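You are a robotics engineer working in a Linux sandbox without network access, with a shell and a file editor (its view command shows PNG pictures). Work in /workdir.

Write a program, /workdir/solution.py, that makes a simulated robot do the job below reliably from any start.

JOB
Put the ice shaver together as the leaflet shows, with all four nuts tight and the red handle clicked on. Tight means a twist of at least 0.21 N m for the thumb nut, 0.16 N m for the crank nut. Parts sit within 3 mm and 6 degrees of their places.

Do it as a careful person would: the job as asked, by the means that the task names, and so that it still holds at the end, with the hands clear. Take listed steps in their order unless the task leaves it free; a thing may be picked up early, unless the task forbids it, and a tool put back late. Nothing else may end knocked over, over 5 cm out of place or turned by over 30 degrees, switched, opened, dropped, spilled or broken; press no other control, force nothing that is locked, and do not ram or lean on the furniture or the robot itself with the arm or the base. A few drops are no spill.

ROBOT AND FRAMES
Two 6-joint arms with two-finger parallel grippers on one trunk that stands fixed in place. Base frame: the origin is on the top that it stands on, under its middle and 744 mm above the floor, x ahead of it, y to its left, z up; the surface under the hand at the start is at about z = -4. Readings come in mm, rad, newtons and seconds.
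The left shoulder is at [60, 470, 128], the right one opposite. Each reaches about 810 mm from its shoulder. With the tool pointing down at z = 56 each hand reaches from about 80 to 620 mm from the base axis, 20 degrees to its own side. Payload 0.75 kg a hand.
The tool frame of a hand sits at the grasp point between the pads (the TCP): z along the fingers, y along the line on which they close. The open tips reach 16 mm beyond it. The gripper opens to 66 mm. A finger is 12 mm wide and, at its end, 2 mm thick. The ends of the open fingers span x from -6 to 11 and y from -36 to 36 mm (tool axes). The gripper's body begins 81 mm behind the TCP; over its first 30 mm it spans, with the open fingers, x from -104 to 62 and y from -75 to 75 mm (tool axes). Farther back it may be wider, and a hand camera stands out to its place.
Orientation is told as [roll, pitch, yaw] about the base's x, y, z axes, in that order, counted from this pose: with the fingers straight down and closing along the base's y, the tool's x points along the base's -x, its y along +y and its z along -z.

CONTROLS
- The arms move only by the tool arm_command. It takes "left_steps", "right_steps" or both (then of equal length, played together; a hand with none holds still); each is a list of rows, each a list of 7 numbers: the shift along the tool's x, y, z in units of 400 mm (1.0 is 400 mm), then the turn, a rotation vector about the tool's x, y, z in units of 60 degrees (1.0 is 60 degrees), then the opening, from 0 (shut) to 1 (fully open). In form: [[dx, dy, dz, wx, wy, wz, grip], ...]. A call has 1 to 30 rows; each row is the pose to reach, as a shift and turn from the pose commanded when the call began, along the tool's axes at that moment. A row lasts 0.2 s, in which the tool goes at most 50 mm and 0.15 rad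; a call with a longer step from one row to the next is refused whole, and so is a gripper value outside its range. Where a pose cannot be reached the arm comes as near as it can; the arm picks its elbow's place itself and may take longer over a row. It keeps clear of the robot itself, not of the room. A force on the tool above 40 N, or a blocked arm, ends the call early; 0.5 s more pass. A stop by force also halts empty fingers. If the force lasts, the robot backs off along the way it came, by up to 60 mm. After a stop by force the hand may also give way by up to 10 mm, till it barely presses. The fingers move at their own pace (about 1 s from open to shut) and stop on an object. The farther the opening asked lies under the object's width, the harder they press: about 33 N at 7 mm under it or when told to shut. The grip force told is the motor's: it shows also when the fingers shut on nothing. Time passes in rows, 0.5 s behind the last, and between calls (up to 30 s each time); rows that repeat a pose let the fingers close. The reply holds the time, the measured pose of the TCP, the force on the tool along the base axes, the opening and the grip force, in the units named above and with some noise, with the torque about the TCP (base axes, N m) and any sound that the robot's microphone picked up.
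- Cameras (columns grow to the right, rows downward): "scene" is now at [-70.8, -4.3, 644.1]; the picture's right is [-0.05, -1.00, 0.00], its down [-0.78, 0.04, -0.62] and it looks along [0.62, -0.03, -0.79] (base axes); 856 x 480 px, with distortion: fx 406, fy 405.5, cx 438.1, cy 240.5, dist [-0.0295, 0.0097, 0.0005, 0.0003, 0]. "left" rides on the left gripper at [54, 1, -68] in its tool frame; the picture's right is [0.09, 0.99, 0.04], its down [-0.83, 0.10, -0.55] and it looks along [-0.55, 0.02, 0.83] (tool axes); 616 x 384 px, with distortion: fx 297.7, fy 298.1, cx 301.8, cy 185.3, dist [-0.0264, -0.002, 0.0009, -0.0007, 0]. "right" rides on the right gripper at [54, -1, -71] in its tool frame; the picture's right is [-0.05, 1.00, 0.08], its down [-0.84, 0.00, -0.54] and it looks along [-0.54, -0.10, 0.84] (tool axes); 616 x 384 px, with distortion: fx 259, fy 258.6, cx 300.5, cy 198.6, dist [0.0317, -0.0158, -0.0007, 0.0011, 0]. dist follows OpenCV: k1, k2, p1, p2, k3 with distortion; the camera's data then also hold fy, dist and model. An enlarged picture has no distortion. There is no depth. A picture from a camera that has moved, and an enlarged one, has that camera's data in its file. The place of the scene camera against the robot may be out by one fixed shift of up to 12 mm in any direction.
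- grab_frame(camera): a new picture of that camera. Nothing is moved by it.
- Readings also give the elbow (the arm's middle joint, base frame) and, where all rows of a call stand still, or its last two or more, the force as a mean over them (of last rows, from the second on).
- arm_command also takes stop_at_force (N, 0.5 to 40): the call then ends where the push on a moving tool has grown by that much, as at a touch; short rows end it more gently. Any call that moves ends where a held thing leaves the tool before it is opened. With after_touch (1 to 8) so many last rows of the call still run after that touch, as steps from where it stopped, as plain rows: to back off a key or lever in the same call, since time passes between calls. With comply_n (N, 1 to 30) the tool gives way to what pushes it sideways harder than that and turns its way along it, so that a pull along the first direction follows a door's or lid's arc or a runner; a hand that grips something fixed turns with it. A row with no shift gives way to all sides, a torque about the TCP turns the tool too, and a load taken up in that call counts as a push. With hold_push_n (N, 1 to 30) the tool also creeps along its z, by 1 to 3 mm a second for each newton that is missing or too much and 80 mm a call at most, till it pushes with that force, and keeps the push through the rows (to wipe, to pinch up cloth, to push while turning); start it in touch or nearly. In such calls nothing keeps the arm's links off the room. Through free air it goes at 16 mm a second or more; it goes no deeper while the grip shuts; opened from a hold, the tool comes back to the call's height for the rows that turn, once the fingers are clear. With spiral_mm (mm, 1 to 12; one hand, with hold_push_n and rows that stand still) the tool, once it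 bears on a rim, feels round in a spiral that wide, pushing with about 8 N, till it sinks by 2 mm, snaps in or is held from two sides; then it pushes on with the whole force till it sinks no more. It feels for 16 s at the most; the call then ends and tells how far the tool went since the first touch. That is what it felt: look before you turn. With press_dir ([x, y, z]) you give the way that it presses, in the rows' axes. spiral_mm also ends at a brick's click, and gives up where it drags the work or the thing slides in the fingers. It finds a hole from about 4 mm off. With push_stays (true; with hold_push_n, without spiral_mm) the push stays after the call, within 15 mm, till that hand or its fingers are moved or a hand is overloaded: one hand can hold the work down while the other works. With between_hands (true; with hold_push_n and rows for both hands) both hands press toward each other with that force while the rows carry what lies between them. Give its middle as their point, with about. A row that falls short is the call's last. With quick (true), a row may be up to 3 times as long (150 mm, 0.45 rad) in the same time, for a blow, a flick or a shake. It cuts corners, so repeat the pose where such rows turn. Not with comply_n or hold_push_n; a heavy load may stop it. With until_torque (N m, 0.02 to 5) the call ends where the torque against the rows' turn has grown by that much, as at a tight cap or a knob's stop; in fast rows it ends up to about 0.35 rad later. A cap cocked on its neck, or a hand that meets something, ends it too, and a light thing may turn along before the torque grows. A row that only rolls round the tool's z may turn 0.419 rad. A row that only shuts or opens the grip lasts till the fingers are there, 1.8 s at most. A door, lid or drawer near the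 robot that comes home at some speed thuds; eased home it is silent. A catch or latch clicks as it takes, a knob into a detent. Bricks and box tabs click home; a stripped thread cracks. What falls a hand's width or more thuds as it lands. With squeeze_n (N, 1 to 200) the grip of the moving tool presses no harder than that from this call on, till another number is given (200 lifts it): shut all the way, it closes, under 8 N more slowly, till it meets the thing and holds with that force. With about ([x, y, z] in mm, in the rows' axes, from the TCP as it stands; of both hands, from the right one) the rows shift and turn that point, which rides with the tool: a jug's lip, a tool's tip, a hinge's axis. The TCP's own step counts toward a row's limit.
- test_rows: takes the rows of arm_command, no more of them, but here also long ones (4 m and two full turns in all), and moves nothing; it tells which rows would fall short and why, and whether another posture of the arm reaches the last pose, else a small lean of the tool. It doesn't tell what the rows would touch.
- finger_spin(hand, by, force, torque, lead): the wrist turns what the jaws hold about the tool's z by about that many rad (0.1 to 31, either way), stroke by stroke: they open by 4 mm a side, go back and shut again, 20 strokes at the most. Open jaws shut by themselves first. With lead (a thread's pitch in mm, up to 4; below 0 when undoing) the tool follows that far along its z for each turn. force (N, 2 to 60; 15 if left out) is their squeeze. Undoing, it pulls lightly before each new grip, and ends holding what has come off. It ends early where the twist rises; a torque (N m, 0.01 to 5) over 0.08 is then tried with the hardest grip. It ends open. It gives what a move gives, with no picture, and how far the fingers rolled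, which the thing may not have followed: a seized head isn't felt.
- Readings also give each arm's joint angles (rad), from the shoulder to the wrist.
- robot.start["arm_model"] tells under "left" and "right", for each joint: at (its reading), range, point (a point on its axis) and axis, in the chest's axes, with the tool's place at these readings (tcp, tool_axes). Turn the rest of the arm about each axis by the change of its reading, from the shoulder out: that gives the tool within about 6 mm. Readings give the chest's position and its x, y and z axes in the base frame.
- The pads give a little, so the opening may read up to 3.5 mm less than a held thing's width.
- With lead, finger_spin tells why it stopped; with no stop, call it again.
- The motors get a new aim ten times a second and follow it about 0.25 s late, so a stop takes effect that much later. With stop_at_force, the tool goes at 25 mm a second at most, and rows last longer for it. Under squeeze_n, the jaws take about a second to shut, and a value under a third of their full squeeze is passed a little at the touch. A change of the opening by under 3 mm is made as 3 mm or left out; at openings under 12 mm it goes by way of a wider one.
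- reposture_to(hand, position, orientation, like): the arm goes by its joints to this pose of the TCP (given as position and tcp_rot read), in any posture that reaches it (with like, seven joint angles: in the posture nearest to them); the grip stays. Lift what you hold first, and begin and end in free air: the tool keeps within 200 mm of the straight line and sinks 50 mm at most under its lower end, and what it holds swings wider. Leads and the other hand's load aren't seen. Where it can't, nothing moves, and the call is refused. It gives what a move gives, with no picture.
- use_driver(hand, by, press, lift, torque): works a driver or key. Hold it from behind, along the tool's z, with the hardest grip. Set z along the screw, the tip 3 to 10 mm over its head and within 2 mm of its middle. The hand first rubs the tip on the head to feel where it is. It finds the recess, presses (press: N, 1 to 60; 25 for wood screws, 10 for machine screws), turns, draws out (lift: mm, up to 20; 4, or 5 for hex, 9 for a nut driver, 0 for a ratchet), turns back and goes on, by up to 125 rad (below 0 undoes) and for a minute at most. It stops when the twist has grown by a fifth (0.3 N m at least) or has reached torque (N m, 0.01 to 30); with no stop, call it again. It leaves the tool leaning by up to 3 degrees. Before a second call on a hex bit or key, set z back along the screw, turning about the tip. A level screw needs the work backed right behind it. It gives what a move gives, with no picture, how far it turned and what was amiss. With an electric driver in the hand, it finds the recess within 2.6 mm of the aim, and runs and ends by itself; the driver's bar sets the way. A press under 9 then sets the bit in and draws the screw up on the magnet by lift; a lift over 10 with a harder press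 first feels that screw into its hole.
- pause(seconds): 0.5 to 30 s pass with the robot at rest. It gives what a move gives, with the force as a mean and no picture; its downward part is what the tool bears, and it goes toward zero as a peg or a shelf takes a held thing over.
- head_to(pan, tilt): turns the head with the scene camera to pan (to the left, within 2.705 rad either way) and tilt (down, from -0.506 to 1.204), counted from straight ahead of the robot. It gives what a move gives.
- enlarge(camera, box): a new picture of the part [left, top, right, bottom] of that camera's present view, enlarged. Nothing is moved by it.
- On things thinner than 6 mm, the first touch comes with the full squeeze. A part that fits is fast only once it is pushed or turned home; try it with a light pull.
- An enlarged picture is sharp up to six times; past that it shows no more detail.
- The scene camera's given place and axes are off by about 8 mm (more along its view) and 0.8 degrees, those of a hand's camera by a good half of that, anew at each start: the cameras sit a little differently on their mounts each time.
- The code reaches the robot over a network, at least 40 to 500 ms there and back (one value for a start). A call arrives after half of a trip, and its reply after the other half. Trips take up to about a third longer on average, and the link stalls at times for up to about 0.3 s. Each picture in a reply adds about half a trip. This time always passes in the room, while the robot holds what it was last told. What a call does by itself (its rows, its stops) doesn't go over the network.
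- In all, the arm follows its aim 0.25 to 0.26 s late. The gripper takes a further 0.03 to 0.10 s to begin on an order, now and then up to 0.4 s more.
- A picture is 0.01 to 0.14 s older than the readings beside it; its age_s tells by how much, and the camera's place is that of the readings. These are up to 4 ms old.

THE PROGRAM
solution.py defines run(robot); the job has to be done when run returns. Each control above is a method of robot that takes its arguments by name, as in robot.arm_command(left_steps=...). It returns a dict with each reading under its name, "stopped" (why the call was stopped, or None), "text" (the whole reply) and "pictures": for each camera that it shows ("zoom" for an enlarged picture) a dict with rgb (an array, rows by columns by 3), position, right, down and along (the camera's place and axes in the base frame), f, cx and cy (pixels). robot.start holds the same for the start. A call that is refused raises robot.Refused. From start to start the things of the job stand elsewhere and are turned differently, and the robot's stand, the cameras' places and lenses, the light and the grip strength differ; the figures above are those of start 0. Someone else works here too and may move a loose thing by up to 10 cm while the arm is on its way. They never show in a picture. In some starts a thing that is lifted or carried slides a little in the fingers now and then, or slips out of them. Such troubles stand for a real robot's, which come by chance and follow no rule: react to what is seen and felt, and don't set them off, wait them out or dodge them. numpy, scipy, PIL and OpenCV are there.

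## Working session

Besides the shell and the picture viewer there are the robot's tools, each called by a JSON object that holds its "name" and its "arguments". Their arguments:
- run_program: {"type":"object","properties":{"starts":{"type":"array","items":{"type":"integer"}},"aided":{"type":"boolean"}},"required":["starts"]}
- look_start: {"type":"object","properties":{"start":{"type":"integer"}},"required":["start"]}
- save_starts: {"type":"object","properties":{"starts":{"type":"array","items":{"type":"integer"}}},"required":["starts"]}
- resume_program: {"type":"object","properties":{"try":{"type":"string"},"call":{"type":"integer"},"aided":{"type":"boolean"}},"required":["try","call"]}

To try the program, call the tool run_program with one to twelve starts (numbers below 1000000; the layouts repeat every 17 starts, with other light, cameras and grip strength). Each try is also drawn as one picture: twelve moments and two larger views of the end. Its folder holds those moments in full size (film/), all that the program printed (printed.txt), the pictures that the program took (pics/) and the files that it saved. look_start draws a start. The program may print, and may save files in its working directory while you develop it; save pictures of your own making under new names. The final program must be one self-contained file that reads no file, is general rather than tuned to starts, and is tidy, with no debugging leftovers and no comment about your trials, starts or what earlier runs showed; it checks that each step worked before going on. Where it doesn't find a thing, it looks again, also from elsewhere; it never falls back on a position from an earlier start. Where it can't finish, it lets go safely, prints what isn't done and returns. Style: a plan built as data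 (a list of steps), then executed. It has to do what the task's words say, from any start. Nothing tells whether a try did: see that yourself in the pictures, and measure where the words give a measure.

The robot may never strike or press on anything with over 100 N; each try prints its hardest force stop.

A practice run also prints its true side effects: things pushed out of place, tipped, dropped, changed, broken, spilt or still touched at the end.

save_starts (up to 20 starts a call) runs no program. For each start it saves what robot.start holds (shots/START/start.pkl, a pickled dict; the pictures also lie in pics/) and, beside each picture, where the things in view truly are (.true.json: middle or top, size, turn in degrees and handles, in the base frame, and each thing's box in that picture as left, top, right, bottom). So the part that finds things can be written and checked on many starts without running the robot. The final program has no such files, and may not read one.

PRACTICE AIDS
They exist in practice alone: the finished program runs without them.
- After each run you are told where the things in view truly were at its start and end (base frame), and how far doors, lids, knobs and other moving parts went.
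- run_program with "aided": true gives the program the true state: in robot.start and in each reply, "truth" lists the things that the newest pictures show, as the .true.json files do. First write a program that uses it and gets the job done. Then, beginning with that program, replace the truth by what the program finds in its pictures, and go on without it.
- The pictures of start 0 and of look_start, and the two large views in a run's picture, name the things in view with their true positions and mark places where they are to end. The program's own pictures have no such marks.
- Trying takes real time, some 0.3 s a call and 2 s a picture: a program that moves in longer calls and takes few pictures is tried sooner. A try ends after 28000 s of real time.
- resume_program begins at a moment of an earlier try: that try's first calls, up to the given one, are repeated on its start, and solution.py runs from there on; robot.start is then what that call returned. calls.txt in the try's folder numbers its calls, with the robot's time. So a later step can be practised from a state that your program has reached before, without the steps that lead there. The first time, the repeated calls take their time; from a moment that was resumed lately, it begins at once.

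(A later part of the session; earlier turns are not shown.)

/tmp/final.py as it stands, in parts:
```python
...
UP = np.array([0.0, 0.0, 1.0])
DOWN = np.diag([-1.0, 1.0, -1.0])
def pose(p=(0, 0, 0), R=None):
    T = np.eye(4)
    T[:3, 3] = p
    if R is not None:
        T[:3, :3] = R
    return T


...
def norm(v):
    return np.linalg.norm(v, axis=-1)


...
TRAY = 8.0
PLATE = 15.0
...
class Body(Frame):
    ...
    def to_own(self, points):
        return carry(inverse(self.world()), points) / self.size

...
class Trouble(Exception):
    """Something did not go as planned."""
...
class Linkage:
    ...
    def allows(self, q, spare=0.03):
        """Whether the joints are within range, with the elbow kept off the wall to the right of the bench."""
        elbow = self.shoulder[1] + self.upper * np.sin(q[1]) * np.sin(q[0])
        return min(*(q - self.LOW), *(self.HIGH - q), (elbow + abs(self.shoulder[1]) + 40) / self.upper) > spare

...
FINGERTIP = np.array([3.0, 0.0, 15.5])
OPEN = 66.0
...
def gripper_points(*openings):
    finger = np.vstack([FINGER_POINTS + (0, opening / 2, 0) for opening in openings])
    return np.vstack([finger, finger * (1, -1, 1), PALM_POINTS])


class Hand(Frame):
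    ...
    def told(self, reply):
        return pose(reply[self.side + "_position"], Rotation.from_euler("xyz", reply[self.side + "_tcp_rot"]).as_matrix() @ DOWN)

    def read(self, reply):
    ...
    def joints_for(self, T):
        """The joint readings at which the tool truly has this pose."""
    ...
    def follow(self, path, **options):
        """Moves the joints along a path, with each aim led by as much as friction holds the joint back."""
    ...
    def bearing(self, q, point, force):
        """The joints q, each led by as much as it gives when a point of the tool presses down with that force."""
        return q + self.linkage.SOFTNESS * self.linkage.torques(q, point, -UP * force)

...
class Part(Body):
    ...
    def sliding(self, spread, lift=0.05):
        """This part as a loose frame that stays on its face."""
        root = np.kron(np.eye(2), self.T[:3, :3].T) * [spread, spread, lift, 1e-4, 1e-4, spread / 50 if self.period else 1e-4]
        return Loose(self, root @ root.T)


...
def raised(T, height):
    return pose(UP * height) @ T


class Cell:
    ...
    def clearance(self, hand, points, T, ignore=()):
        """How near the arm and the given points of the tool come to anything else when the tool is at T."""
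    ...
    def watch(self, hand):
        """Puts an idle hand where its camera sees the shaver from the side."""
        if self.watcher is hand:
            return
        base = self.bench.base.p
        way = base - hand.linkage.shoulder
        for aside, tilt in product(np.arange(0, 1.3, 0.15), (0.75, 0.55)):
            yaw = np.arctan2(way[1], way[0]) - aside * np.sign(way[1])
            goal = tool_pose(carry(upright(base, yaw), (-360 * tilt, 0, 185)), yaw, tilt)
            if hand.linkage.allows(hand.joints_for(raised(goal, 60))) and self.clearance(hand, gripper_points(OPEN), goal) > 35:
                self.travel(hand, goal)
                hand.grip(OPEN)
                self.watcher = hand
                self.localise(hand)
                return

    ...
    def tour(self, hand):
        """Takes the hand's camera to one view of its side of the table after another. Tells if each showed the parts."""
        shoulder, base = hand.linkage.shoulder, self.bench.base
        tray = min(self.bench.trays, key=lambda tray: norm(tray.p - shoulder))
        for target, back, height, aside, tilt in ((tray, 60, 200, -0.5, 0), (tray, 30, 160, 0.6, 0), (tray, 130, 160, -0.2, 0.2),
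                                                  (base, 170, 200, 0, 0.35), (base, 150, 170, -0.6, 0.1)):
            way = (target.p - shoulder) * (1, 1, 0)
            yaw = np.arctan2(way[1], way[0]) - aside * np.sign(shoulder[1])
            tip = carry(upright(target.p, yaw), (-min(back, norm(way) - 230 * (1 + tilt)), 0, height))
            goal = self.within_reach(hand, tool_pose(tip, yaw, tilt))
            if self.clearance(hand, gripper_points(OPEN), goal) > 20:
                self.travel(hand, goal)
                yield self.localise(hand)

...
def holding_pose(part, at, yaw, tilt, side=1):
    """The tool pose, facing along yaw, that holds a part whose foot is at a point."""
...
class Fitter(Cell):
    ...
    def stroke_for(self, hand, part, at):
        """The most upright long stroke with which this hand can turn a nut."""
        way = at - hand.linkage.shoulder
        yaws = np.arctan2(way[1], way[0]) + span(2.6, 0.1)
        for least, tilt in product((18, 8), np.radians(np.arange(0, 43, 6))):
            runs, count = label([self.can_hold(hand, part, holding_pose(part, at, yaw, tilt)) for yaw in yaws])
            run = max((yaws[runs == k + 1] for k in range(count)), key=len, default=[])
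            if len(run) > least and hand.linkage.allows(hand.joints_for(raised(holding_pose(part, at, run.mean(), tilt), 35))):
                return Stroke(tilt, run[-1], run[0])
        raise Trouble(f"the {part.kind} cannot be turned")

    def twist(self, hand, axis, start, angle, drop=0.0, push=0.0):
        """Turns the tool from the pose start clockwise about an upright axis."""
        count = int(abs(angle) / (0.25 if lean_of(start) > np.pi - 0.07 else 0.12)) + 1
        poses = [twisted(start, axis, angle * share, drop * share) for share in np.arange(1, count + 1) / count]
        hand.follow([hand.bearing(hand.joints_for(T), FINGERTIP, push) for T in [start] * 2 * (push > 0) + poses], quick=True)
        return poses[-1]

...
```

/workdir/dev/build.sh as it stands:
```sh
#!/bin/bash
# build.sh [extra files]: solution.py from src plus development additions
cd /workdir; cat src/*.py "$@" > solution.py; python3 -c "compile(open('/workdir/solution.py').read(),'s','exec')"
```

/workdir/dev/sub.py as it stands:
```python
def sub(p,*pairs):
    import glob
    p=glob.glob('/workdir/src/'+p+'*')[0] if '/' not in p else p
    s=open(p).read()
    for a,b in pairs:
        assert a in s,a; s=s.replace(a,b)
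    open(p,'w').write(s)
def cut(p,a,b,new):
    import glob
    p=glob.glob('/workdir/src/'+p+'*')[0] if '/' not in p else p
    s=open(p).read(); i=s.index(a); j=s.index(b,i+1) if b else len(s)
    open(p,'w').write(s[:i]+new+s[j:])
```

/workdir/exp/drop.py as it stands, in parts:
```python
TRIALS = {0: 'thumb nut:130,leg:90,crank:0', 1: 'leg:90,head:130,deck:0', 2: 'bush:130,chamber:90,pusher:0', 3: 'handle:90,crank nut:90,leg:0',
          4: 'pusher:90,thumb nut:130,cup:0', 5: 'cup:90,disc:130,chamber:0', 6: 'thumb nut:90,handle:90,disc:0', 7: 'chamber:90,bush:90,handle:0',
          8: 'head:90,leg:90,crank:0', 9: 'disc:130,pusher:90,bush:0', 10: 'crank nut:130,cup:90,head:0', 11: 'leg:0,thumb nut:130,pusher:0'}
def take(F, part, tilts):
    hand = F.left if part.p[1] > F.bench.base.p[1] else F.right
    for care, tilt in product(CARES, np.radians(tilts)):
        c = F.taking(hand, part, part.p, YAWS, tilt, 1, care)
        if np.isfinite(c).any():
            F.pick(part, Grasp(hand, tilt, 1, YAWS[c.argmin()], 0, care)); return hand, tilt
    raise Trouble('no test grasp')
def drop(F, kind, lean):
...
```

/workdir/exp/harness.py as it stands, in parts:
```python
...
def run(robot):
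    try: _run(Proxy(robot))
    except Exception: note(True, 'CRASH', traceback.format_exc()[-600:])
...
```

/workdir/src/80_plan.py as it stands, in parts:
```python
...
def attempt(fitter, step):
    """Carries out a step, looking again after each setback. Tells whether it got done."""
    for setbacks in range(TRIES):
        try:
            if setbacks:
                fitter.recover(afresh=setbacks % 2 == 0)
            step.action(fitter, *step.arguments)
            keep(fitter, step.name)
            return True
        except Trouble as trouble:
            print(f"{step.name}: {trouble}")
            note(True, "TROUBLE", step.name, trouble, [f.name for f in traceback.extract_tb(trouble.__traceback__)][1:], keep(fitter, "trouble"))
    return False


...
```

```bash
cd /workdir; python3 - <<'E'
exec(open('/workdir/dev/sub.py').read())
sub('40',('''        return pose(reply[self.side + "_position"], Rotation.from_euler("xyz", reply[self.side + "_tcp_rot"]).as_matrix() @ DOWN)''','''        R = Rotation.from_euler("xyz", reply[self.side + "_tcp_rot"]).as_matrix()
        return pose(reply[self.side + "_position"], R @ DOWN)'''))
sub('50',('''        root = np.kron(np.eye(2), self.T[:3, :3].T) * [spread, spread, lift, 1e-4, 1e-4, spread / 50 if self.period else 1e-4]''','''        swivel = spread / 50 if self.period else 1e-4
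        root = np.kron(np.eye(2), self.T[:3, :3].T) * [spread, spread, lift, 1e-4, 1e-4, swivel]'''))
sub('60',('''        base = self.bench.base.p
        way = base''','''        base, points = self.bench.base.p, gripper_points(OPEN)
        way = base'''),('self.clearance(hand, gripper_points(OPEN), goal) > 35','self.clearance(hand, points, goal) > 35'),
('''        for target, back, height, aside, tilt in ((tray, 60, 200, -0.5, 0), (tray, 30, 160, 0.6, 0), (tray, 130, 160, -0.2, 0.2),
                                                  (base, 170, 200, 0, 0.35), (base, 150, 170, -0.6, 0.1)):
''','''        stations = [(tray, 60, 200, -0.5, 0), (tray, 30, 160, 0.6, 0), (tray, 130, 160, -0.2, 0.2),
                    (base, 170, 200, 0, 0.35), (base, 150, 170, -0.6, 0.1)]
        for target, back, height, aside, tilt in stations:
'''))
sub('70',('''            if len(run) > least and hand.linkage.allows(hand.joints_for(raised(holding_pose(part, at, run.mean(), tilt), 35))):''','''            if len(run) > least and hand.linkage.allows(hand.joints_for(holding_pose(part, at + UP * 35, run.mean(), tilt))):'''),
('''        hand.follow([hand.bearing(hand.joints_for(T), FINGERTIP, push) for T in [start] * 2 * (push > 0) + poses], quick=True)
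''','''        dwell = [start, start] if push else []
        hand.follow([hand.bearing(hand.joints_for(T), FINGERTIP, push) for T in dwell + poses], quick=True)
'''))
E
python3 dev/final.py | tail -2; dev/build.sh exp/harness.py; cp -r src old/src_054; (while sleep 30; do free -m | sed -n 2p; done > /tmp/mem.txt 2>&1 &)
```

```text
undefined set()
2279 lines; long: []
```

{"name": "run_program", "arguments": {"starts": [104,107,108,111,112,114,118,113,105,109,115,103], "aided": true}}

```text
start 104: the program ran to its end; ended at 0 s after 0 calls; force stops 0; side effects: none; picture: runs/054_start104/film.png
truly, at the start (base frame, mm): shaver base middle [322.0, -89.0, 55.0], turned -97.0 degrees; steel ice cup middle [285.0, 87.0, 29.0], turned -100.0 degrees; shaver leg middle [489.0, 268.0, 44.0], turned -114.0 degrees; shaver leg middle [427.0, 301.0, 44.0], turned 155.0 degrees; shaver leg middle [371.0, 308.0, 44.0], turned -1.0 degrees; shaver deck middle [426.0, 115.0, 15.0], turned -95.0 degrees; grating disc middle [378.0, -264.0, 10.0], turned -86.0 degrees; ice chamber middle [381.0, -345.0, 34.0], turned -2.0 degrees; spiked pusher middle [378.0, -470.0, 64.0], turned 71.0 degrees; chamber head middle [307.0, -358.0, 13.0], turned -54.0 degrees; brass bush middle [320.0, -266.0, 14.0], turned -85.0 degrees; crank arm middle [252.0, -292.0, 24.0], turned -91.0 degrees; thumb nut middle [341.0, 282.0, 10.0], turned -173.0 degrees; thumb nut middle [299.0, 258.0, 10.0], turned 22.0 degrees; thumb nut middle [301.0, 175.0, 10.0], turned -87.0 degrees; crank nut middle [243.0, -377.0, 10.0], turned -151.0 degrees
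truly, at the end (base frame, mm): shaver base middle [322.0, -89.0, 55.0], turned -97.0 degrees; steel ice cup middle [285.0, 87.0, 29.0], turned -100.0 degrees; shaver leg middle [489.0, 268.0, 44.0], turned -114.0 degrees; shaver leg middle [427.0, 301.0, 44.0], turned 155.0 degrees; shaver leg middle [371.0, 308.0, 44.0], turned -1.0 degrees; shaver deck middle [426.0, 115.0, 15.0], turned -95.0 degrees; grating disc middle [378.0, -264.0, 10.0], turned -86.0 degrees; ice chamber middle [381.0, -345.0, 34.0], turned -2.0 degrees; spiked pusher middle [378.0, -470.0, 64.0], turned 71.0 degrees; chamber head middle [307.0, -358.0, 13.0], turned -54.0 degrees; brass bush middle [320.0, -266.0, 14.0], turned -85.0 degrees; crank arm middle [252.0, -292.0, 24.0], turned -91.0 degrees; thumb nut middle [341.0, 282.0, 10.0], turned -173.0 degrees; thumb nut middle [299.0, 258.0, 10.0], turned 22.0 degrees; thumb nut middle [301.0, 175.0, 10.0], turned -87.0 degrees; crank nut middle [243.0, -377.0, 10.0], turned -151.0 degrees

start 107: the program ran to its end; ended at 0 s after 0 calls; force stops 0; side effects: none; picture: runs/054_start107/film.png
truly, at the start (base frame, mm): shaver base middle [319.0, -98.0, 52.0], turned -99.0 degrees; steel ice cup middle [297.0, 83.0, 29.0], turned 44.0 degrees; shaver leg middle [459.0, 253.0, 42.0], turned 73.0 degrees; shaver leg middle [410.0, 271.0, 42.0], turned 41.0 degrees; shaver leg middle [359.0, 287.0, 42.0], turned -125.0 degrees; shaver deck middle [415.0, 142.0, 17.0], turned -92.0 degrees; grating disc middle [386.0, -311.0, 12.0], turned 160.0 degrees; ice chamber middle [366.0, -380.0, 34.0], turned 95.0 degrees; spiked pusher middle [371.0, -455.0, 61.0], turned -134.0 degrees; chamber head middle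 [303.0, -403.0, 15.0], turned 174.0 degrees; brass bush middle [315.0, -289.0, 15.0], turned 32.0 degrees; crank arm middle [251.0, -305.0, 24.0], turned -97.0 degrees; thumb nut middle [302.0, 272.0, 11.0], turned 42.0 degrees; thumb nut middle [319.0, 237.0, 11.0], turned 131.0 degrees; thumb nut middle [319.0, 170.0, 11.0], turned -129.0 degrees; crank nut middle [238.0, -411.0, 11.0], turned -25.0 degrees
truly, at the end (base frame, mm): shaver base middle [319.0, -98.0, 52.0], turned -99.0 degrees; steel ice cup middle [297.0, 83.0, 29.0], turned 44.0 degrees; shaver leg middle [459.0, 253.0, 42.0], turned 73.0 degrees; shaver leg middle [410.0, 271.0, 42.0], turned 41.0 degrees; shaver leg middle [359.0, 287.0, 42.0], turned -125.0 degrees; shaver deck middle [415.0, 142.0, 17.0], turned -92.0 degrees; grating disc middle [386.0, -311.0, 12.0], turned 160.0 degrees; ice chamber middle [366.0, -380.0, 34.0], turned 95.0 degrees; spiked pusher middle [371.0, -455.0, 61.0], turned -134.0 degrees; chamber head middle [303.0, -403.0, 15.0], turned 174.0 degrees; brass bush middle [315.0, -289.0, 15.0], turned 32.0 degrees; crank arm middle [251.0, -305.0, 24.0], turned -97.0 degrees; thumb nut middle [302.0, 272.0, 11.0], turned 42.0 degrees; thumb nut middle [319.0, 237.0, 11.0], turned 131.0 degrees; thumb nut middle [319.0, 170.0, 11.0], turned -129.0 degrees; crank nut middle [238.0, -411.0, 11.0], turned -25.0 degrees

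start 108: the program ran to its end; ended at 0 s after 0 calls; force stops 0; side effects: none; picture: runs/054_start108/film.png
truly, at the start (base frame, mm): shaver base middle [357.0, -116.0, 55.0], turned -77.0 degrees; steel ice cup middle [295.0, 62.0, 31.0], turned 41.0 degrees; shaver leg middle [436.0, 258.0, 44.0], turned -162.0 degrees; shaver leg middle [381.0, 283.0, 44.0], turned -107.0 degrees; shaver leg middle [336.0, 259.0, 44.0], turned 149.0 degrees; shaver deck middle [410.0, 135.0, 18.0], turned 88.0 degrees; grating disc middle [453.0, -319.0, 13.0], turned -49.0 degrees; ice chamber middle [454.0, -388.0, 36.0], turned 140.0 degrees; spiked pusher middle [416.0, -476.0, 63.0], turned -129.0 degrees; chamber head middle [371.0, -379.0, 16.0], turned -144.0 degrees; brass bush middle [388.0, -298.0, 17.0], turned -123.0 degrees; crank arm middle [323.0, -318.0, 26.0], turned -94.0 degrees; thumb nut middle [295.0, 260.0, 13.0], turned 52.0 degrees; thumb nut middle [287.0, 220.0, 13.0], turned 45.0 degrees; thumb nut middle [303.0, -398.0, 13.0], turned -34.0 degrees; crank nut middle [264.0, 169.0, 13.0], turned 57.0 degrees
truly, at the end (base frame, mm): shaver base middle [357.0, -116.0, 55.0], turned -77.0 degrees; steel ice cup middle [295.0, 62.0, 31.0], turned 41.0 degrees; shaver leg middle [436.0, 258.0, 44.0], turned -162.0 degrees; shaver leg middle [381.0, 283.0, 44.0], turned -107.0 degrees; shaver leg middle [336.0, 259.0, 44.0], turned 149.0 degrees; shaver deck middle [410.0, 135.0, 18.0], turned 88.0 degrees; grating disc middle [453.0, -319.0, 13.0], turned -49.0 degrees; ice chamber middle [454.0, -388.0, 36.0], turned 140.0 degrees; spiked pusher middle [416.0, -476.0, 63.0], turned -129.0 degrees; chamber head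 middle [371.0, -379.0, 16.0], turned -144.0 degrees; brass bush middle [388.0, -298.0, 17.0], turned -123.0 degrees; crank arm middle [323.0, -318.0, 26.0], turned -94.0 degrees; thumb nut middle [295.0, 260.0, 13.0], turned 52.0 degrees; thumb nut middle [287.0, 220.0, 13.0], turned 45.0 degrees; thumb nut middle [303.0, -398.0, 13.0], turned -34.0 degrees; crank nut middle [264.0, 169.0, 13.0], turned 57.0 degrees

start 111: the program ran to its end; ended at 0 s after 0 calls; force stops 0; side effects: none; picture: runs/054_start111/film.png
truly, at the start (base frame, mm): shaver base middle [340.0, -78.0, 52.0], turned -103.0 degrees; steel ice cup middle [298.0, 88.0, 28.0], turned -3.0 degrees; shaver leg middle [468.0, 264.0, 42.0], turned 37.0 degrees; shaver leg middle [415.0, 274.0, 42.0], turned 167.0 degrees; shaver leg middle [354.0, 279.0, 42.0], turned 61.0 degrees; shaver deck middle [427.0, 132.0, 16.0], turned -153.0 degrees; grating disc middle [334.0, -315.0, 11.0], turned 130.0 degrees; ice chamber middle [410.0, -312.0, 33.0], turned 11.0 degrees; spiked pusher middle [392.0, -394.0, 61.0], turned -10.0 degrees; chamber head middle [413.0, -231.0, 14.0], turned 62.0 degrees; brass bush middle [345.0, -258.0, 14.0], turned -125.0 degrees; crank arm middle [280.0, -256.0, 24.0], turned -94.0 degrees; thumb nut middle [276.0, -364.0, 10.0], turned 16.0 degrees; thumb nut middle [295.0, 251.0, 10.0], turned -129.0 degrees; thumb nut middle [316.0, 174.0, 10.0], turned 1.0 degrees; crank nut middle [287.0, 293.0, 10.0], turned -129.0 degrees
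truly, at the end (base frame, mm): shaver base middle [340.0, -78.0, 52.0], turned -103.0 degrees; steel ice cup middle [298.0, 88.0, 28.0], turned -3.0 degrees; shaver leg middle [468.0, 264.0, 42.0], turned 37.0 degrees; shaver leg middle [415.0, 274.0, 42.0], turned 167.0 degrees; shaver leg middle [354.0, 279.0, 42.0], turned 61.0 degrees; shaver deck middle [427.0, 132.0, 16.0], turned -153.0 degrees; grating disc middle [334.0, -315.0, 11.0], turned 130.0 degrees; ice chamber middle [410.0, -312.0, 33.0], turned 11.0 degrees; spiked pusher middle [392.0, -394.0, 61.0], turned -10.0 degrees; chamber head middle [413.0, -231.0, 14.0], turned 62.0 degrees; brass bush middle [345.0, -258.0, 14.0], turned -125.0 degrees; crank arm middle [280.0, -256.0, 24.0], turned -94.0 degrees; thumb nut middle [276.0, -364.0, 10.0], turned 16.0 degrees; thumb nut middle [295.0, 251.0, 10.0], turned -129.0 degrees; thumb nut middle [316.0, 174.0, 10.0], turned 1.0 degrees; crank nut middle [287.0, 293.0, 10.0], turned -129.0 degrees

start 112: the program ran to its end; ended at 0 s after 0 calls; force stops 0; side effects: none; picture: runs/054_start112/film.png
truly, at the start (base frame, mm): shaver base middle [297.0, -100.0, 46.0], turned -106.0 degrees; steel ice cup middle [298.0, 80.0, 23.0], turned -92.0 degrees; shaver leg middle [467.0, 259.0, 36.0], turned -75.0 degrees; shaver leg middle [418.0, 271.0, 36.0], turned 132.0 degrees; shaver leg middle [379.0, 280.0, 36.0], turned -7.0 degrees; shaver deck middle [416.0, 135.0, 10.0], turned 65.0 degrees; grating disc middle [299.0, -395.0, 6.0], turned -115.0 degrees; ice chamber middle [381.0, -395.0, 27.0], turned 39.0 degrees; spiked pusher middle [372.0, -485.0, 55.0], turned 154.0 degrees; chamber head middle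 [390.0, -312.0, 8.0], turned -100.0 degrees; brass bush middle [309.0, -321.0, 9.0], turned 40.0 degrees; crank arm middle [254.0, -320.0, 18.0], turned -96.0 degrees; thumb nut middle [309.0, 276.0, 5.0], turned -109.0 degrees; thumb nut middle [318.0, 201.0, 5.0], turned -156.0 degrees; thumb nut middle [311.0, 160.0, 5.0], turned 42.0 degrees; crank nut middle [234.0, -425.0, 5.0], turned 35.0 degrees
truly, at the end (base frame, mm): shaver base middle [297.0, -100.0, 46.0], turned -106.0 degrees; steel ice cup middle [298.0, 80.0, 23.0], turned -92.0 degrees; shaver leg middle [467.0, 259.0, 36.0], turned -75.0 degrees; shaver leg middle [418.0, 271.0, 36.0], turned 132.0 degrees; shaver leg middle [379.0, 280.0, 36.0], turned -7.0 degrees; shaver deck middle [416.0, 135.0, 10.0], turned 65.0 degrees; grating disc middle [299.0, -395.0, 6.0], turned -115.0 degrees; ice chamber middle [381.0, -395.0, 27.0], turned 39.0 degrees; spiked pusher middle [372.0, -485.0, 55.0], turned 154.0 degrees; chamber head middle [390.0, -312.0, 8.0], turned -100.0 degrees; brass bush middle [309.0, -321.0, 9.0], turned 40.0 degrees; crank arm middle [254.0, -320.0, 18.0], turned -96.0 degrees; thumb nut middle [309.0, 276.0, 5.0], turned -109.0 degrees; thumb nut middle [318.0, 201.0, 5.0], turned -156.0 degrees; thumb nut middle [311.0, 160.0, 5.0], turned 42.0 degrees; crank nut middle [234.0, -425.0, 5.0], turned 35.0 degrees

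start 114: the program ran to its end; ended at 0 s after 0 calls; force stops 0; side effects: none; picture: runs/054_start114/film.png
truly, at the start (base frame, mm): shaver base middle [351.0, -100.0, 57.0], turned -88.0 degrees; steel ice cup middle [287.0, 71.0, 32.0], turned 74.0 degrees; shaver leg middle [480.0, 246.0, 46.0], turned -15.0 degrees; shaver leg middle [412.0, 261.0, 46.0], turned 104.0 degrees; shaver leg middle [349.0, 298.0, 46.0], turned 153.0 degrees; shaver deck middle [419.0, 129.0, 18.0], turned -26.0 degrees; grating disc middle [396.0, -266.0, 13.0], turned 164.0 degrees; ice chamber middle [387.0, -340.0, 37.0], turned -99.0 degrees; spiked pusher middle [396.0, -443.0, 66.0], turned 157.0 degrees; chamber head middle [307.0, -356.0, 16.0], turned -8.0 degrees; brass bush middle [314.0, -268.0, 17.0], turned -144.0 degrees; crank arm middle [249.0, -300.0, 26.0], turned -86.0 degrees; thumb nut middle [300.0, 295.0, 12.0], turned -41.0 degrees; thumb nut middle [244.0, -412.0, 12.0], turned 142.0 degrees; thumb nut middle [295.0, 144.0, 12.0], turned 164.0 degrees; crank nut middle [322.0, 217.0, 12.0], turned -42.0 degrees
truly, at the end (base frame, mm): shaver base middle [351.0, -100.0, 57.0], turned -88.0 degrees; steel ice cup middle [287.0, 71.0, 32.0], turned 74.0 degrees; shaver leg middle [480.0, 246.0, 46.0], turned -15.0 degrees; shaver leg middle [412.0, 261.0, 46.0], turned 104.0 degrees; shaver leg middle [349.0, 298.0, 46.0], turned 153.0 degrees; shaver deck middle [419.0, 129.0, 18.0], turned -26.0 degrees; grating disc middle [396.0, -266.0, 13.0], turned 164.0 degrees; ice chamber middle [387.0, -340.0, 37.0], turned -99.0 degrees; spiked pusher middle [396.0, -443.0, 66.0], turned 157.0 degrees; chamber head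 middle [307.0, -356.0, 16.0], turned -8.0 degrees; brass bush middle [314.0, -268.0, 17.0], turned -144.0 degrees; crank arm middle [249.0, -300.0, 26.0], turned -86.0 degrees; thumb nut middle [300.0, 295.0, 12.0], turned -41.0 degrees; thumb nut middle [244.0, -412.0, 12.0], turned 142.0 degrees; thumb nut middle [295.0, 144.0, 12.0], turned 164.0 degrees; crank nut middle [322.0, 217.0, 12.0], turned -42.0 degrees

start 118: the program ran to its end; ended at 0 s after 0 calls; force stops 0; side effects: none; picture: runs/054_start118/film.png
truly, at the start (base frame, mm): shaver base middle [384.0, -79.0, 55.0], turned -104.0 degrees; steel ice cup middle [309.0, 69.0, 31.0], turned -121.0 degrees; shaver leg middle [470.0, 309.0, 45.0], turned -155.0 degrees; shaver leg middle [424.0, 298.0, 45.0], turned -117.0 degrees; shaver leg middle [368.0, 272.0, 45.0], turned -110.0 degrees; shaver deck middle [436.0, 174.0, 18.0], turned 93.0 degrees; grating disc middle [457.0, -280.0, 13.0], turned -127.0 degrees; ice chamber middle [461.0, -383.0, 36.0], turned -100.0 degrees; spiked pusher middle [461.0, -450.0, 64.0], turned 128.0 degrees; chamber head middle [385.0, -363.0, 16.0], turned -113.0 degrees; brass bush middle [392.0, -276.0, 16.0], turned -91.0 degrees; crank arm middle [327.0, -303.0, 26.0], turned -89.0 degrees; thumb nut middle [281.0, 274.0, 12.0], turned -50.0 degrees; thumb nut middle [284.0, 215.0, 12.0], turned 155.0 degrees; thumb nut middle [333.0, -381.0, 12.0], turned 33.0 degrees; crank nut middle [308.0, 140.0, 12.0], turned 139.0 degrees
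truly, at the end (base frame, mm): shaver base middle [384.0, -79.0, 55.0], turned -104.0 degrees; steel ice cup middle [309.0, 69.0, 31.0], turned -121.0 degrees; shaver leg middle [470.0, 309.0, 45.0], turned -155.0 degrees; shaver leg middle [424.0, 298.0, 45.0], turned -117.0 degrees; shaver leg middle [368.0, 272.0, 45.0], turned -110.0 degrees; shaver deck middle [436.0, 174.0, 18.0], turned 93.0 degrees; grating disc middle [457.0, -280.0, 13.0], turned -127.0 degrees; ice chamber middle [461.0, -383.0, 36.0], turned -100.0 degrees; spiked pusher middle [461.0, -450.0, 64.0], turned 128.0 degrees; chamber head middle [385.0, -363.0, 16.0], turned -113.0 degrees; brass bush middle [392.0, -276.0, 16.0], turned -91.0 degrees; crank arm middle [327.0, -303.0, 26.0], turned -89.0 degrees; thumb nut middle [281.0, 274.0, 12.0], turned -50.0 degrees; thumb nut middle [284.0, 215.0, 12.0], turned 155.0 degrees; thumb nut middle [333.0, -381.0, 12.0], turned 33.0 degrees; crank nut middle [308.0, 140.0, 12.0], turned 139.0 degrees

start 113: the program ran to its end; ended at 0 s after 0 calls; force stops 0; side effects: none; picture: runs/054_start113/film.png
truly, at the start (base frame, mm): shaver base middle [323.0, -98.0, 58.0], turned -100.0 degrees; steel ice cup middle [268.0, 84.0, 32.0], turned -10.0 degrees; shaver leg middle [457.0, 283.0, 47.0], turned -84.0 degrees; shaver leg middle [424.0, 290.0, 47.0], turned -18.0 degrees; shaver leg middle [379.0, 281.0, 47.0], turned -130.0 degrees; shaver deck middle [396.0, 137.0, 19.0], turned 96.0 degrees; grating disc middle [362.0, -254.0, 13.0], turned 112.0 degrees; ice chamber middle [362.0, -342.0, 38.0], turned 145.0 degrees; spiked pusher middle [376.0, -443.0, 68.0], turned -10.0 degrees; chamber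 head middle [297.0, -378.0, 17.0], turned -8.0 degrees; brass bush middle [302.0, -262.0, 17.0], turned 166.0 degrees; crank arm middle [235.0, -291.0, 27.0], turned -88.0 degrees; thumb nut middle [290.0, 295.0, 13.0], turned -25.0 degrees; thumb nut middle [216.0, -400.0, 13.0], turned -103.0 degrees; thumb nut middle [287.0, 170.0, 13.0], turned -51.0 degrees; crank nut middle [283.0, 248.0, 13.0], turned 170.0 degrees
truly, at the end (base frame, mm): shaver base middle [323.0, -98.0, 58.0], turned -100.0 degrees; steel ice cup middle [268.0, 84.0, 32.0], turned -10.0 degrees; shaver leg middle [457.0, 283.0, 47.0], turned -84.0 degrees; shaver leg middle [424.0, 290.0, 47.0], turned -18.0 degrees; shaver leg middle [379.0, 281.0, 47.0], turned -130.0 degrees; shaver deck middle [396.0, 137.0, 19.0], turned 96.0 degrees; grating disc middle [362.0, -254.0, 13.0], turned 112.0 degrees; ice chamber middle [362.0, -342.0, 38.0], turned 145.0 degrees; spiked pusher middle [376.0, -443.0, 68.0], turned -10.0 degrees; chamber head middle [297.0, -378.0, 17.0], turned -8.0 degrees; brass bush middle [302.0, -262.0, 17.0], turned 166.0 degrees; crank arm middle [235.0, -291.0, 27.0], turned -88.0 degrees; thumb nut middle [290.0, 295.0, 13.0], turned -25.0 degrees; thumb nut middle [216.0, -400.0, 13.0], turned -103.0 degrees; thumb nut middle [287.0, 170.0, 13.0], turned -51.0 degrees; crank nut middle [283.0, 248.0, 13.0], turned 170.0 degrees

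start 105: the program ran to its end; ended at 0 s after 0 calls; force stops 0; side effects: none; picture: runs/054_start105/film.png
truly, at the start (base frame, mm): shaver base middle [381.0, -70.0, 60.0], turned -82.0 degrees; steel ice cup middle [294.0, 93.0, 34.0], turned -89.0 degrees; shaver leg middle [449.0, 339.0, 49.0], turned -80.0 degrees; shaver leg middle [410.0, 329.0, 49.0], turned 128.0 degrees; shaver leg middle [365.0, 333.0, 49.0], turned 141.0 degrees; shaver deck middle [426.0, 183.0, 20.0], turned -85.0 degrees; grating disc middle [440.0, -275.0, 14.0], turned -167.0 degrees; ice chamber middle [429.0, -356.0, 39.0], turned -142.0 degrees; spiked pusher middle [440.0, -433.0, 70.0], turned 54.0 degrees; chamber head middle [356.0, -387.0, 17.0], turned 32.0 degrees; brass bush middle [367.0, -268.0, 18.0], turned -141.0 degrees; crank arm middle [302.0, -271.0, 28.0], turned -91.0 degrees; thumb nut middle [276.0, 317.0, 14.0], turned -170.0 degrees; thumb nut middle [291.0, 267.0, 14.0], turned -58.0 degrees; thumb nut middle [278.0, -385.0, 14.0], turned -72.0 degrees; crank nut middle [264.0, 202.0, 14.0], turned 123.0 degrees
truly, at the end (base frame, mm): shaver base middle [381.0, -70.0, 60.0], turned -82.0 degrees; steel ice cup middle [294.0, 93.0, 34.0], turned -89.0 degrees; shaver leg middle [449.0, 339.0, 49.0], turned -80.0 degrees; shaver leg middle [410.0, 329.0, 49.0], turned 128.0 degrees; shaver leg middle [365.0, 333.0, 49.0], turned 141.0 degrees; shaver deck middle [426.0, 183.0, 20.0], turned -85.0 degrees; grating disc middle [440.0, -275.0, 14.0], turned -167.0 degrees; ice chamber middle [429.0, -356.0, 39.0], turned -142.0 degrees; spiked pusher middle [440.0, -433.0, 70.0], turned 54.0 degrees; chamber head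 middle [356.0, -387.0, 17.0], turned 32.0 degrees; brass bush middle [367.0, -268.0, 18.0], turned -141.0 degrees; crank arm middle [302.0, -271.0, 28.0], turned -91.0 degrees; thumb nut middle [276.0, 317.0, 14.0], turned -170.0 degrees; thumb nut middle [291.0, 267.0, 14.0], turned -58.0 degrees; thumb nut middle [278.0, -385.0, 14.0], turned -72.0 degrees; crank nut middle [264.0, 202.0, 14.0], turned 123.0 degrees

start 109: the program ran to its end; ended at 0 s after 0 calls; force stops 0; side effects: none; picture: runs/054_start109/film.png
truly, at the start (base frame, mm): shaver base middle [381.0, -116.0, 58.0], turned -87.0 degrees; steel ice cup middle [439.0, -365.0, 31.0], turned -121.0 degrees; shaver leg middle [484.0, 248.0, 46.0], turned 137.0 degrees; shaver leg middle [422.0, 259.0, 46.0], turned 46.0 degrees; shaver leg middle [361.0, 294.0, 46.0], turned 57.0 degrees; shaver deck middle [435.0, 109.0, 17.0], turned 88.0 degrees; grating disc middle [458.0, -285.0, 12.0], turned -42.0 degrees; ice chamber middle [304.0, 48.0, 36.0], turned 178.0 degrees; spiked pusher middle [430.0, -474.0, 67.0], turned -129.0 degrees; chamber head middle [363.0, -410.0, 15.0], turned -99.0 degrees; brass bush middle [375.0, -280.0, 15.0], turned -24.0 degrees; crank arm middle [303.0, -301.0, 26.0], turned -95.0 degrees; thumb nut middle [301.0, 277.0, 11.0], turned -52.0 degrees; thumb nut middle [285.0, 201.0, 11.0], turned 94.0 degrees; thumb nut middle [302.0, 141.0, 11.0], turned -110.0 degrees; crank nut middle [273.0, -410.0, 11.0], turned -52.0 degrees
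truly, at the end (base frame, mm): shaver base middle [381.0, -116.0, 58.0], turned -87.0 degrees; steel ice cup middle [439.0, -365.0, 31.0], turned -121.0 degrees; shaver leg middle [484.0, 248.0, 46.0], turned 137.0 degrees; shaver leg middle [422.0, 259.0, 46.0], turned 46.0 degrees; shaver leg middle [361.0, 294.0, 46.0], turned 57.0 degrees; shaver deck middle [435.0, 109.0, 17.0], turned 88.0 degrees; grating disc middle [458.0, -285.0, 12.0], turned -42.0 degrees; ice chamber middle [304.0, 48.0, 36.0], turned 178.0 degrees; spiked pusher middle [430.0, -474.0, 67.0], turned -129.0 degrees; chamber head middle [363.0, -410.0, 15.0], turned -99.0 degrees; brass bush middle [375.0, -280.0, 15.0], turned -24.0 degrees; crank arm middle [303.0, -301.0, 26.0], turned -95.0 degrees; thumb nut middle [301.0, 277.0, 11.0], turned -52.0 degrees; thumb nut middle [285.0, 201.0, 11.0], turned 94.0 degrees; thumb nut middle [302.0, 141.0, 11.0], turned -110.0 degrees; crank nut middle [273.0, -410.0, 11.0], turned -52.0 degrees

start 115: the program ran to its end; ended at 0 s after 0 calls; force stops 0; side effects: none; picture: runs/054_start115/film.png
truly, at the start (base frame, mm): shaver base middle [352.0, -62.0, 55.0], turned -79.0 degrees; steel ice cup middle [285.0, 126.0, 31.0], turned -68.0 degrees; shaver leg middle [449.0, 284.0, 45.0], turned 26.0 degrees; shaver leg middle [397.0, 325.0, 45.0], turned 145.0 degrees; shaver leg middle [336.0, 332.0, 45.0], turned 134.0 degrees; shaver deck middle [403.0, 192.0, 19.0], turned -84.0 degrees; grating disc middle [318.0, -332.0, 14.0], turned -60.0 degrees; ice chamber middle [409.0, -318.0, 36.0], turned 34.0 degrees; spiked pusher middle [379.0, -401.0, 63.0], turned -105.0 degrees; chamber head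 middle [405.0, -228.0, 17.0], turned 179.0 degrees; brass bush middle [348.0, -237.0, 17.0], turned -32.0 degrees; crank arm middle [305.0, -220.0, 26.0], turned -90.0 degrees; thumb nut middle [288.0, 322.0, 13.0], turned -10.0 degrees; thumb nut middle [265.0, 277.0, 13.0], turned -129.0 degrees; thumb nut middle [287.0, 197.0, 13.0], turned -80.0 degrees; crank nut middle [248.0, -327.0, 13.0], turned -31.0 degrees
truly, at the end (base frame, mm): shaver base middle [352.0, -62.0, 55.0], turned -79.0 degrees; steel ice cup middle [285.0, 126.0, 31.0], turned -68.0 degrees; shaver leg middle [449.0, 284.0, 45.0], turned 26.0 degrees; shaver leg middle [397.0, 325.0, 45.0], turned 145.0 degrees; shaver leg middle [336.0, 332.0, 45.0], turned 134.0 degrees; shaver deck middle [403.0, 192.0, 19.0], turned -84.0 degrees; grating disc middle [318.0, -332.0, 14.0], turned -60.0 degrees; ice chamber middle [409.0, -318.0, 36.0], turned 34.0 degrees; spiked pusher middle [379.0, -401.0, 63.0], turned -105.0 degrees; chamber head middle [405.0, -228.0, 17.0], turned 179.0 degrees; brass bush middle [348.0, -237.0, 17.0], turned -32.0 degrees; crank arm middle [305.0, -220.0, 26.0], turned -90.0 degrees; thumb nut middle [288.0, 322.0, 13.0], turned -10.0 degrees; thumb nut middle [265.0, 277.0, 13.0], turned -129.0 degrees; thumb nut middle [287.0, 197.0, 13.0], turned -80.0 degrees; crank nut middle [248.0, -327.0, 13.0], turned -31.0 degrees

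start 103: the program ran to its end; ended at 0 s after 0 calls; force stops 0; side effects: none; picture: runs/054_start103/film.png
truly, at the start (base frame, mm): shaver base middle [332.0, -60.0, 63.0], turned -92.0 degrees; steel ice cup middle [265.0, 102.0, 36.0], turned 145.0 degrees; shaver leg middle [446.0, 347.0, 51.0], turned -154.0 degrees; shaver leg middle [364.0, 317.0, 51.0], turned 102.0 degrees; shaver leg middle [314.0, 325.0, 51.0], turned -174.0 degrees; shaver deck middle [383.0, 166.0, 22.0], turned 94.0 degrees; grating disc middle [298.0, -367.0, 17.0], turned 81.0 degrees; ice chamber middle [385.0, -320.0, 42.0], turned -146.0 degrees; spiked pusher middle [391.0, -427.0, 72.0], turned 148.0 degrees; chamber head middle [408.0, -231.0, 20.0], turned -162.0 degrees; brass bush middle [334.0, -229.0, 21.0], turned 32.0 degrees; crank arm middle [278.0, -233.0, 31.0], turned -103.0 degrees; thumb nut middle [242.0, 341.0, 16.0], turned -47.0 degrees; thumb nut middle [245.0, -337.0, 16.0], turned 73.0 degrees; thumb nut middle [233.0, 275.0, 16.0], turned -151.0 degrees; crank nut middle [253.0, 221.0, 16.0], turned 179.0 degrees
truly, at the end (base frame, mm): shaver base middle [332.0, -60.0, 63.0], turned -92.0 degrees; steel ice cup middle [265.0, 102.0, 36.0], turned 145.0 degrees; shaver leg middle [446.0, 347.0, 51.0], turned -154.0 degrees; shaver leg middle [364.0, 317.0, 51.0], turned 102.0 degrees; shaver leg middle [314.0, 325.0, 51.0], turned -174.0 degrees; shaver deck middle [383.0, 166.0, 22.0], turned 94.0 degrees; grating disc middle [298.0, -367.0, 17.0], turned 81.0 degrees; ice chamber middle [385.0, -320.0, 42.0], turned -146.0 degrees; spiked pusher middle [391.0, -427.0, 72.0], turned 148.0 degrees; chamber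 head middle [408.0, -231.0, 20.0], turned -162.0 degrees; brass bush middle [334.0, -229.0, 21.0], turned 32.0 degrees; crank arm middle [278.0, -233.0, 31.0], turned -103.0 degrees; thumb nut middle [242.0, 341.0, 16.0], turned -47.0 degrees; thumb nut middle [245.0, -337.0, 16.0], turned 73.0 degrees; thumb nut middle [233.0, 275.0, 16.0], turned -151.0 degrees; crank nut middle [253.0, 221.0, 16.0], turned 179.0 degrees
```

```bash
cd /workdir; cat runs/054_start104/notes.txt runs/054_start104/printed.txt | tail -20
```

```text
* [0] CRASH (carry(T, points))) for T in poses)
                                         ~~~~~~~~~~~~~~~~~~~~~~^^^^^^^^^^^^^^^^^^
  File "solution.py", line 1237, in height_over
    return (points[:, 2] - self.table - self.size * self.floor(points)).min()
                                                    ~~~~~~~~~~^^^^^^^^
  File "solution.py", line 1227, in floor
    return np.maximum(TRAY * np.any(inside, 0), PLATE * (norm(self.base.to_own(points)[..., :2]) < 92))
                                                              ^^^^^^^^^^^^^^^^
AttributeError: 'NoneType' object has no attribute 'to_own'
```

```bash
cd /workdir; python3 - <<'E'
exec(open('/workdir/dev/sub.py').read())
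sub('50',('''        return np.maximum(TRAY * np.any(inside, 0), PLATE * (norm(self.base.to_own(points)[..., :2]) < 92))
''','''        on_plate = self.base is not None and norm(self.base.to_own(points)[..., :2]) < 92
        return np.maximum(TRAY * np.any(inside, 0), PLATE * on_plate)
'''))
sub('80',('except Trouble as trouble:','except Exception as trouble:'),('"TROUBLE", step.name, trouble,','"TROUBLE", step.name, repr(trouble)[:200].replace("Trouble(", ""),'))
cut('/workdir/exp/drop.py','TRIALS =','def take(','''TRIALS = {0: 'thumb nut:130,leg:90', 1: 'leg:90,deck:0', 2: 'bush:130,pusher:0', 3: 'crank nut:90,leg:0', 4: 'pusher:90,cup:0', 6: 'handle:90,disc:0', 7: 'chamber:90,handle:0', 8: 'head:90,crank:0'}
''')
E
dev/build.sh exp/harness.py exp/drop.py; cat dev/falls.sh
```

```text
r=$1; shift
for k in "$@"; do echo "== $k"; grep -h -E 'TROUBLE|CRASH|FELL|^\*.*found|stand up|set down|DROP|gone' runs/${r}_start$k/notes.txt | grep -v -E '^. \[(2.|3.)\] found' | python3 -c "
import sys,re
for l in sys.stdin:
    l=l.replace('np.float64','').replace('.0,',',').replace('.0]',']').rstrip()
    if 'FELL' in l or 'set down' in l: l=re.sub(r\"\('[^']*', [-\d]+, [-\d]+, [-\d]+, 0, \[[^]]*\]\),? ?\",'.',l)
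    l=re.sub(r\"\['(check|drop)'.*, ('\w+')\] None\",r'\2',l); print(l[2:170])
"; done
```

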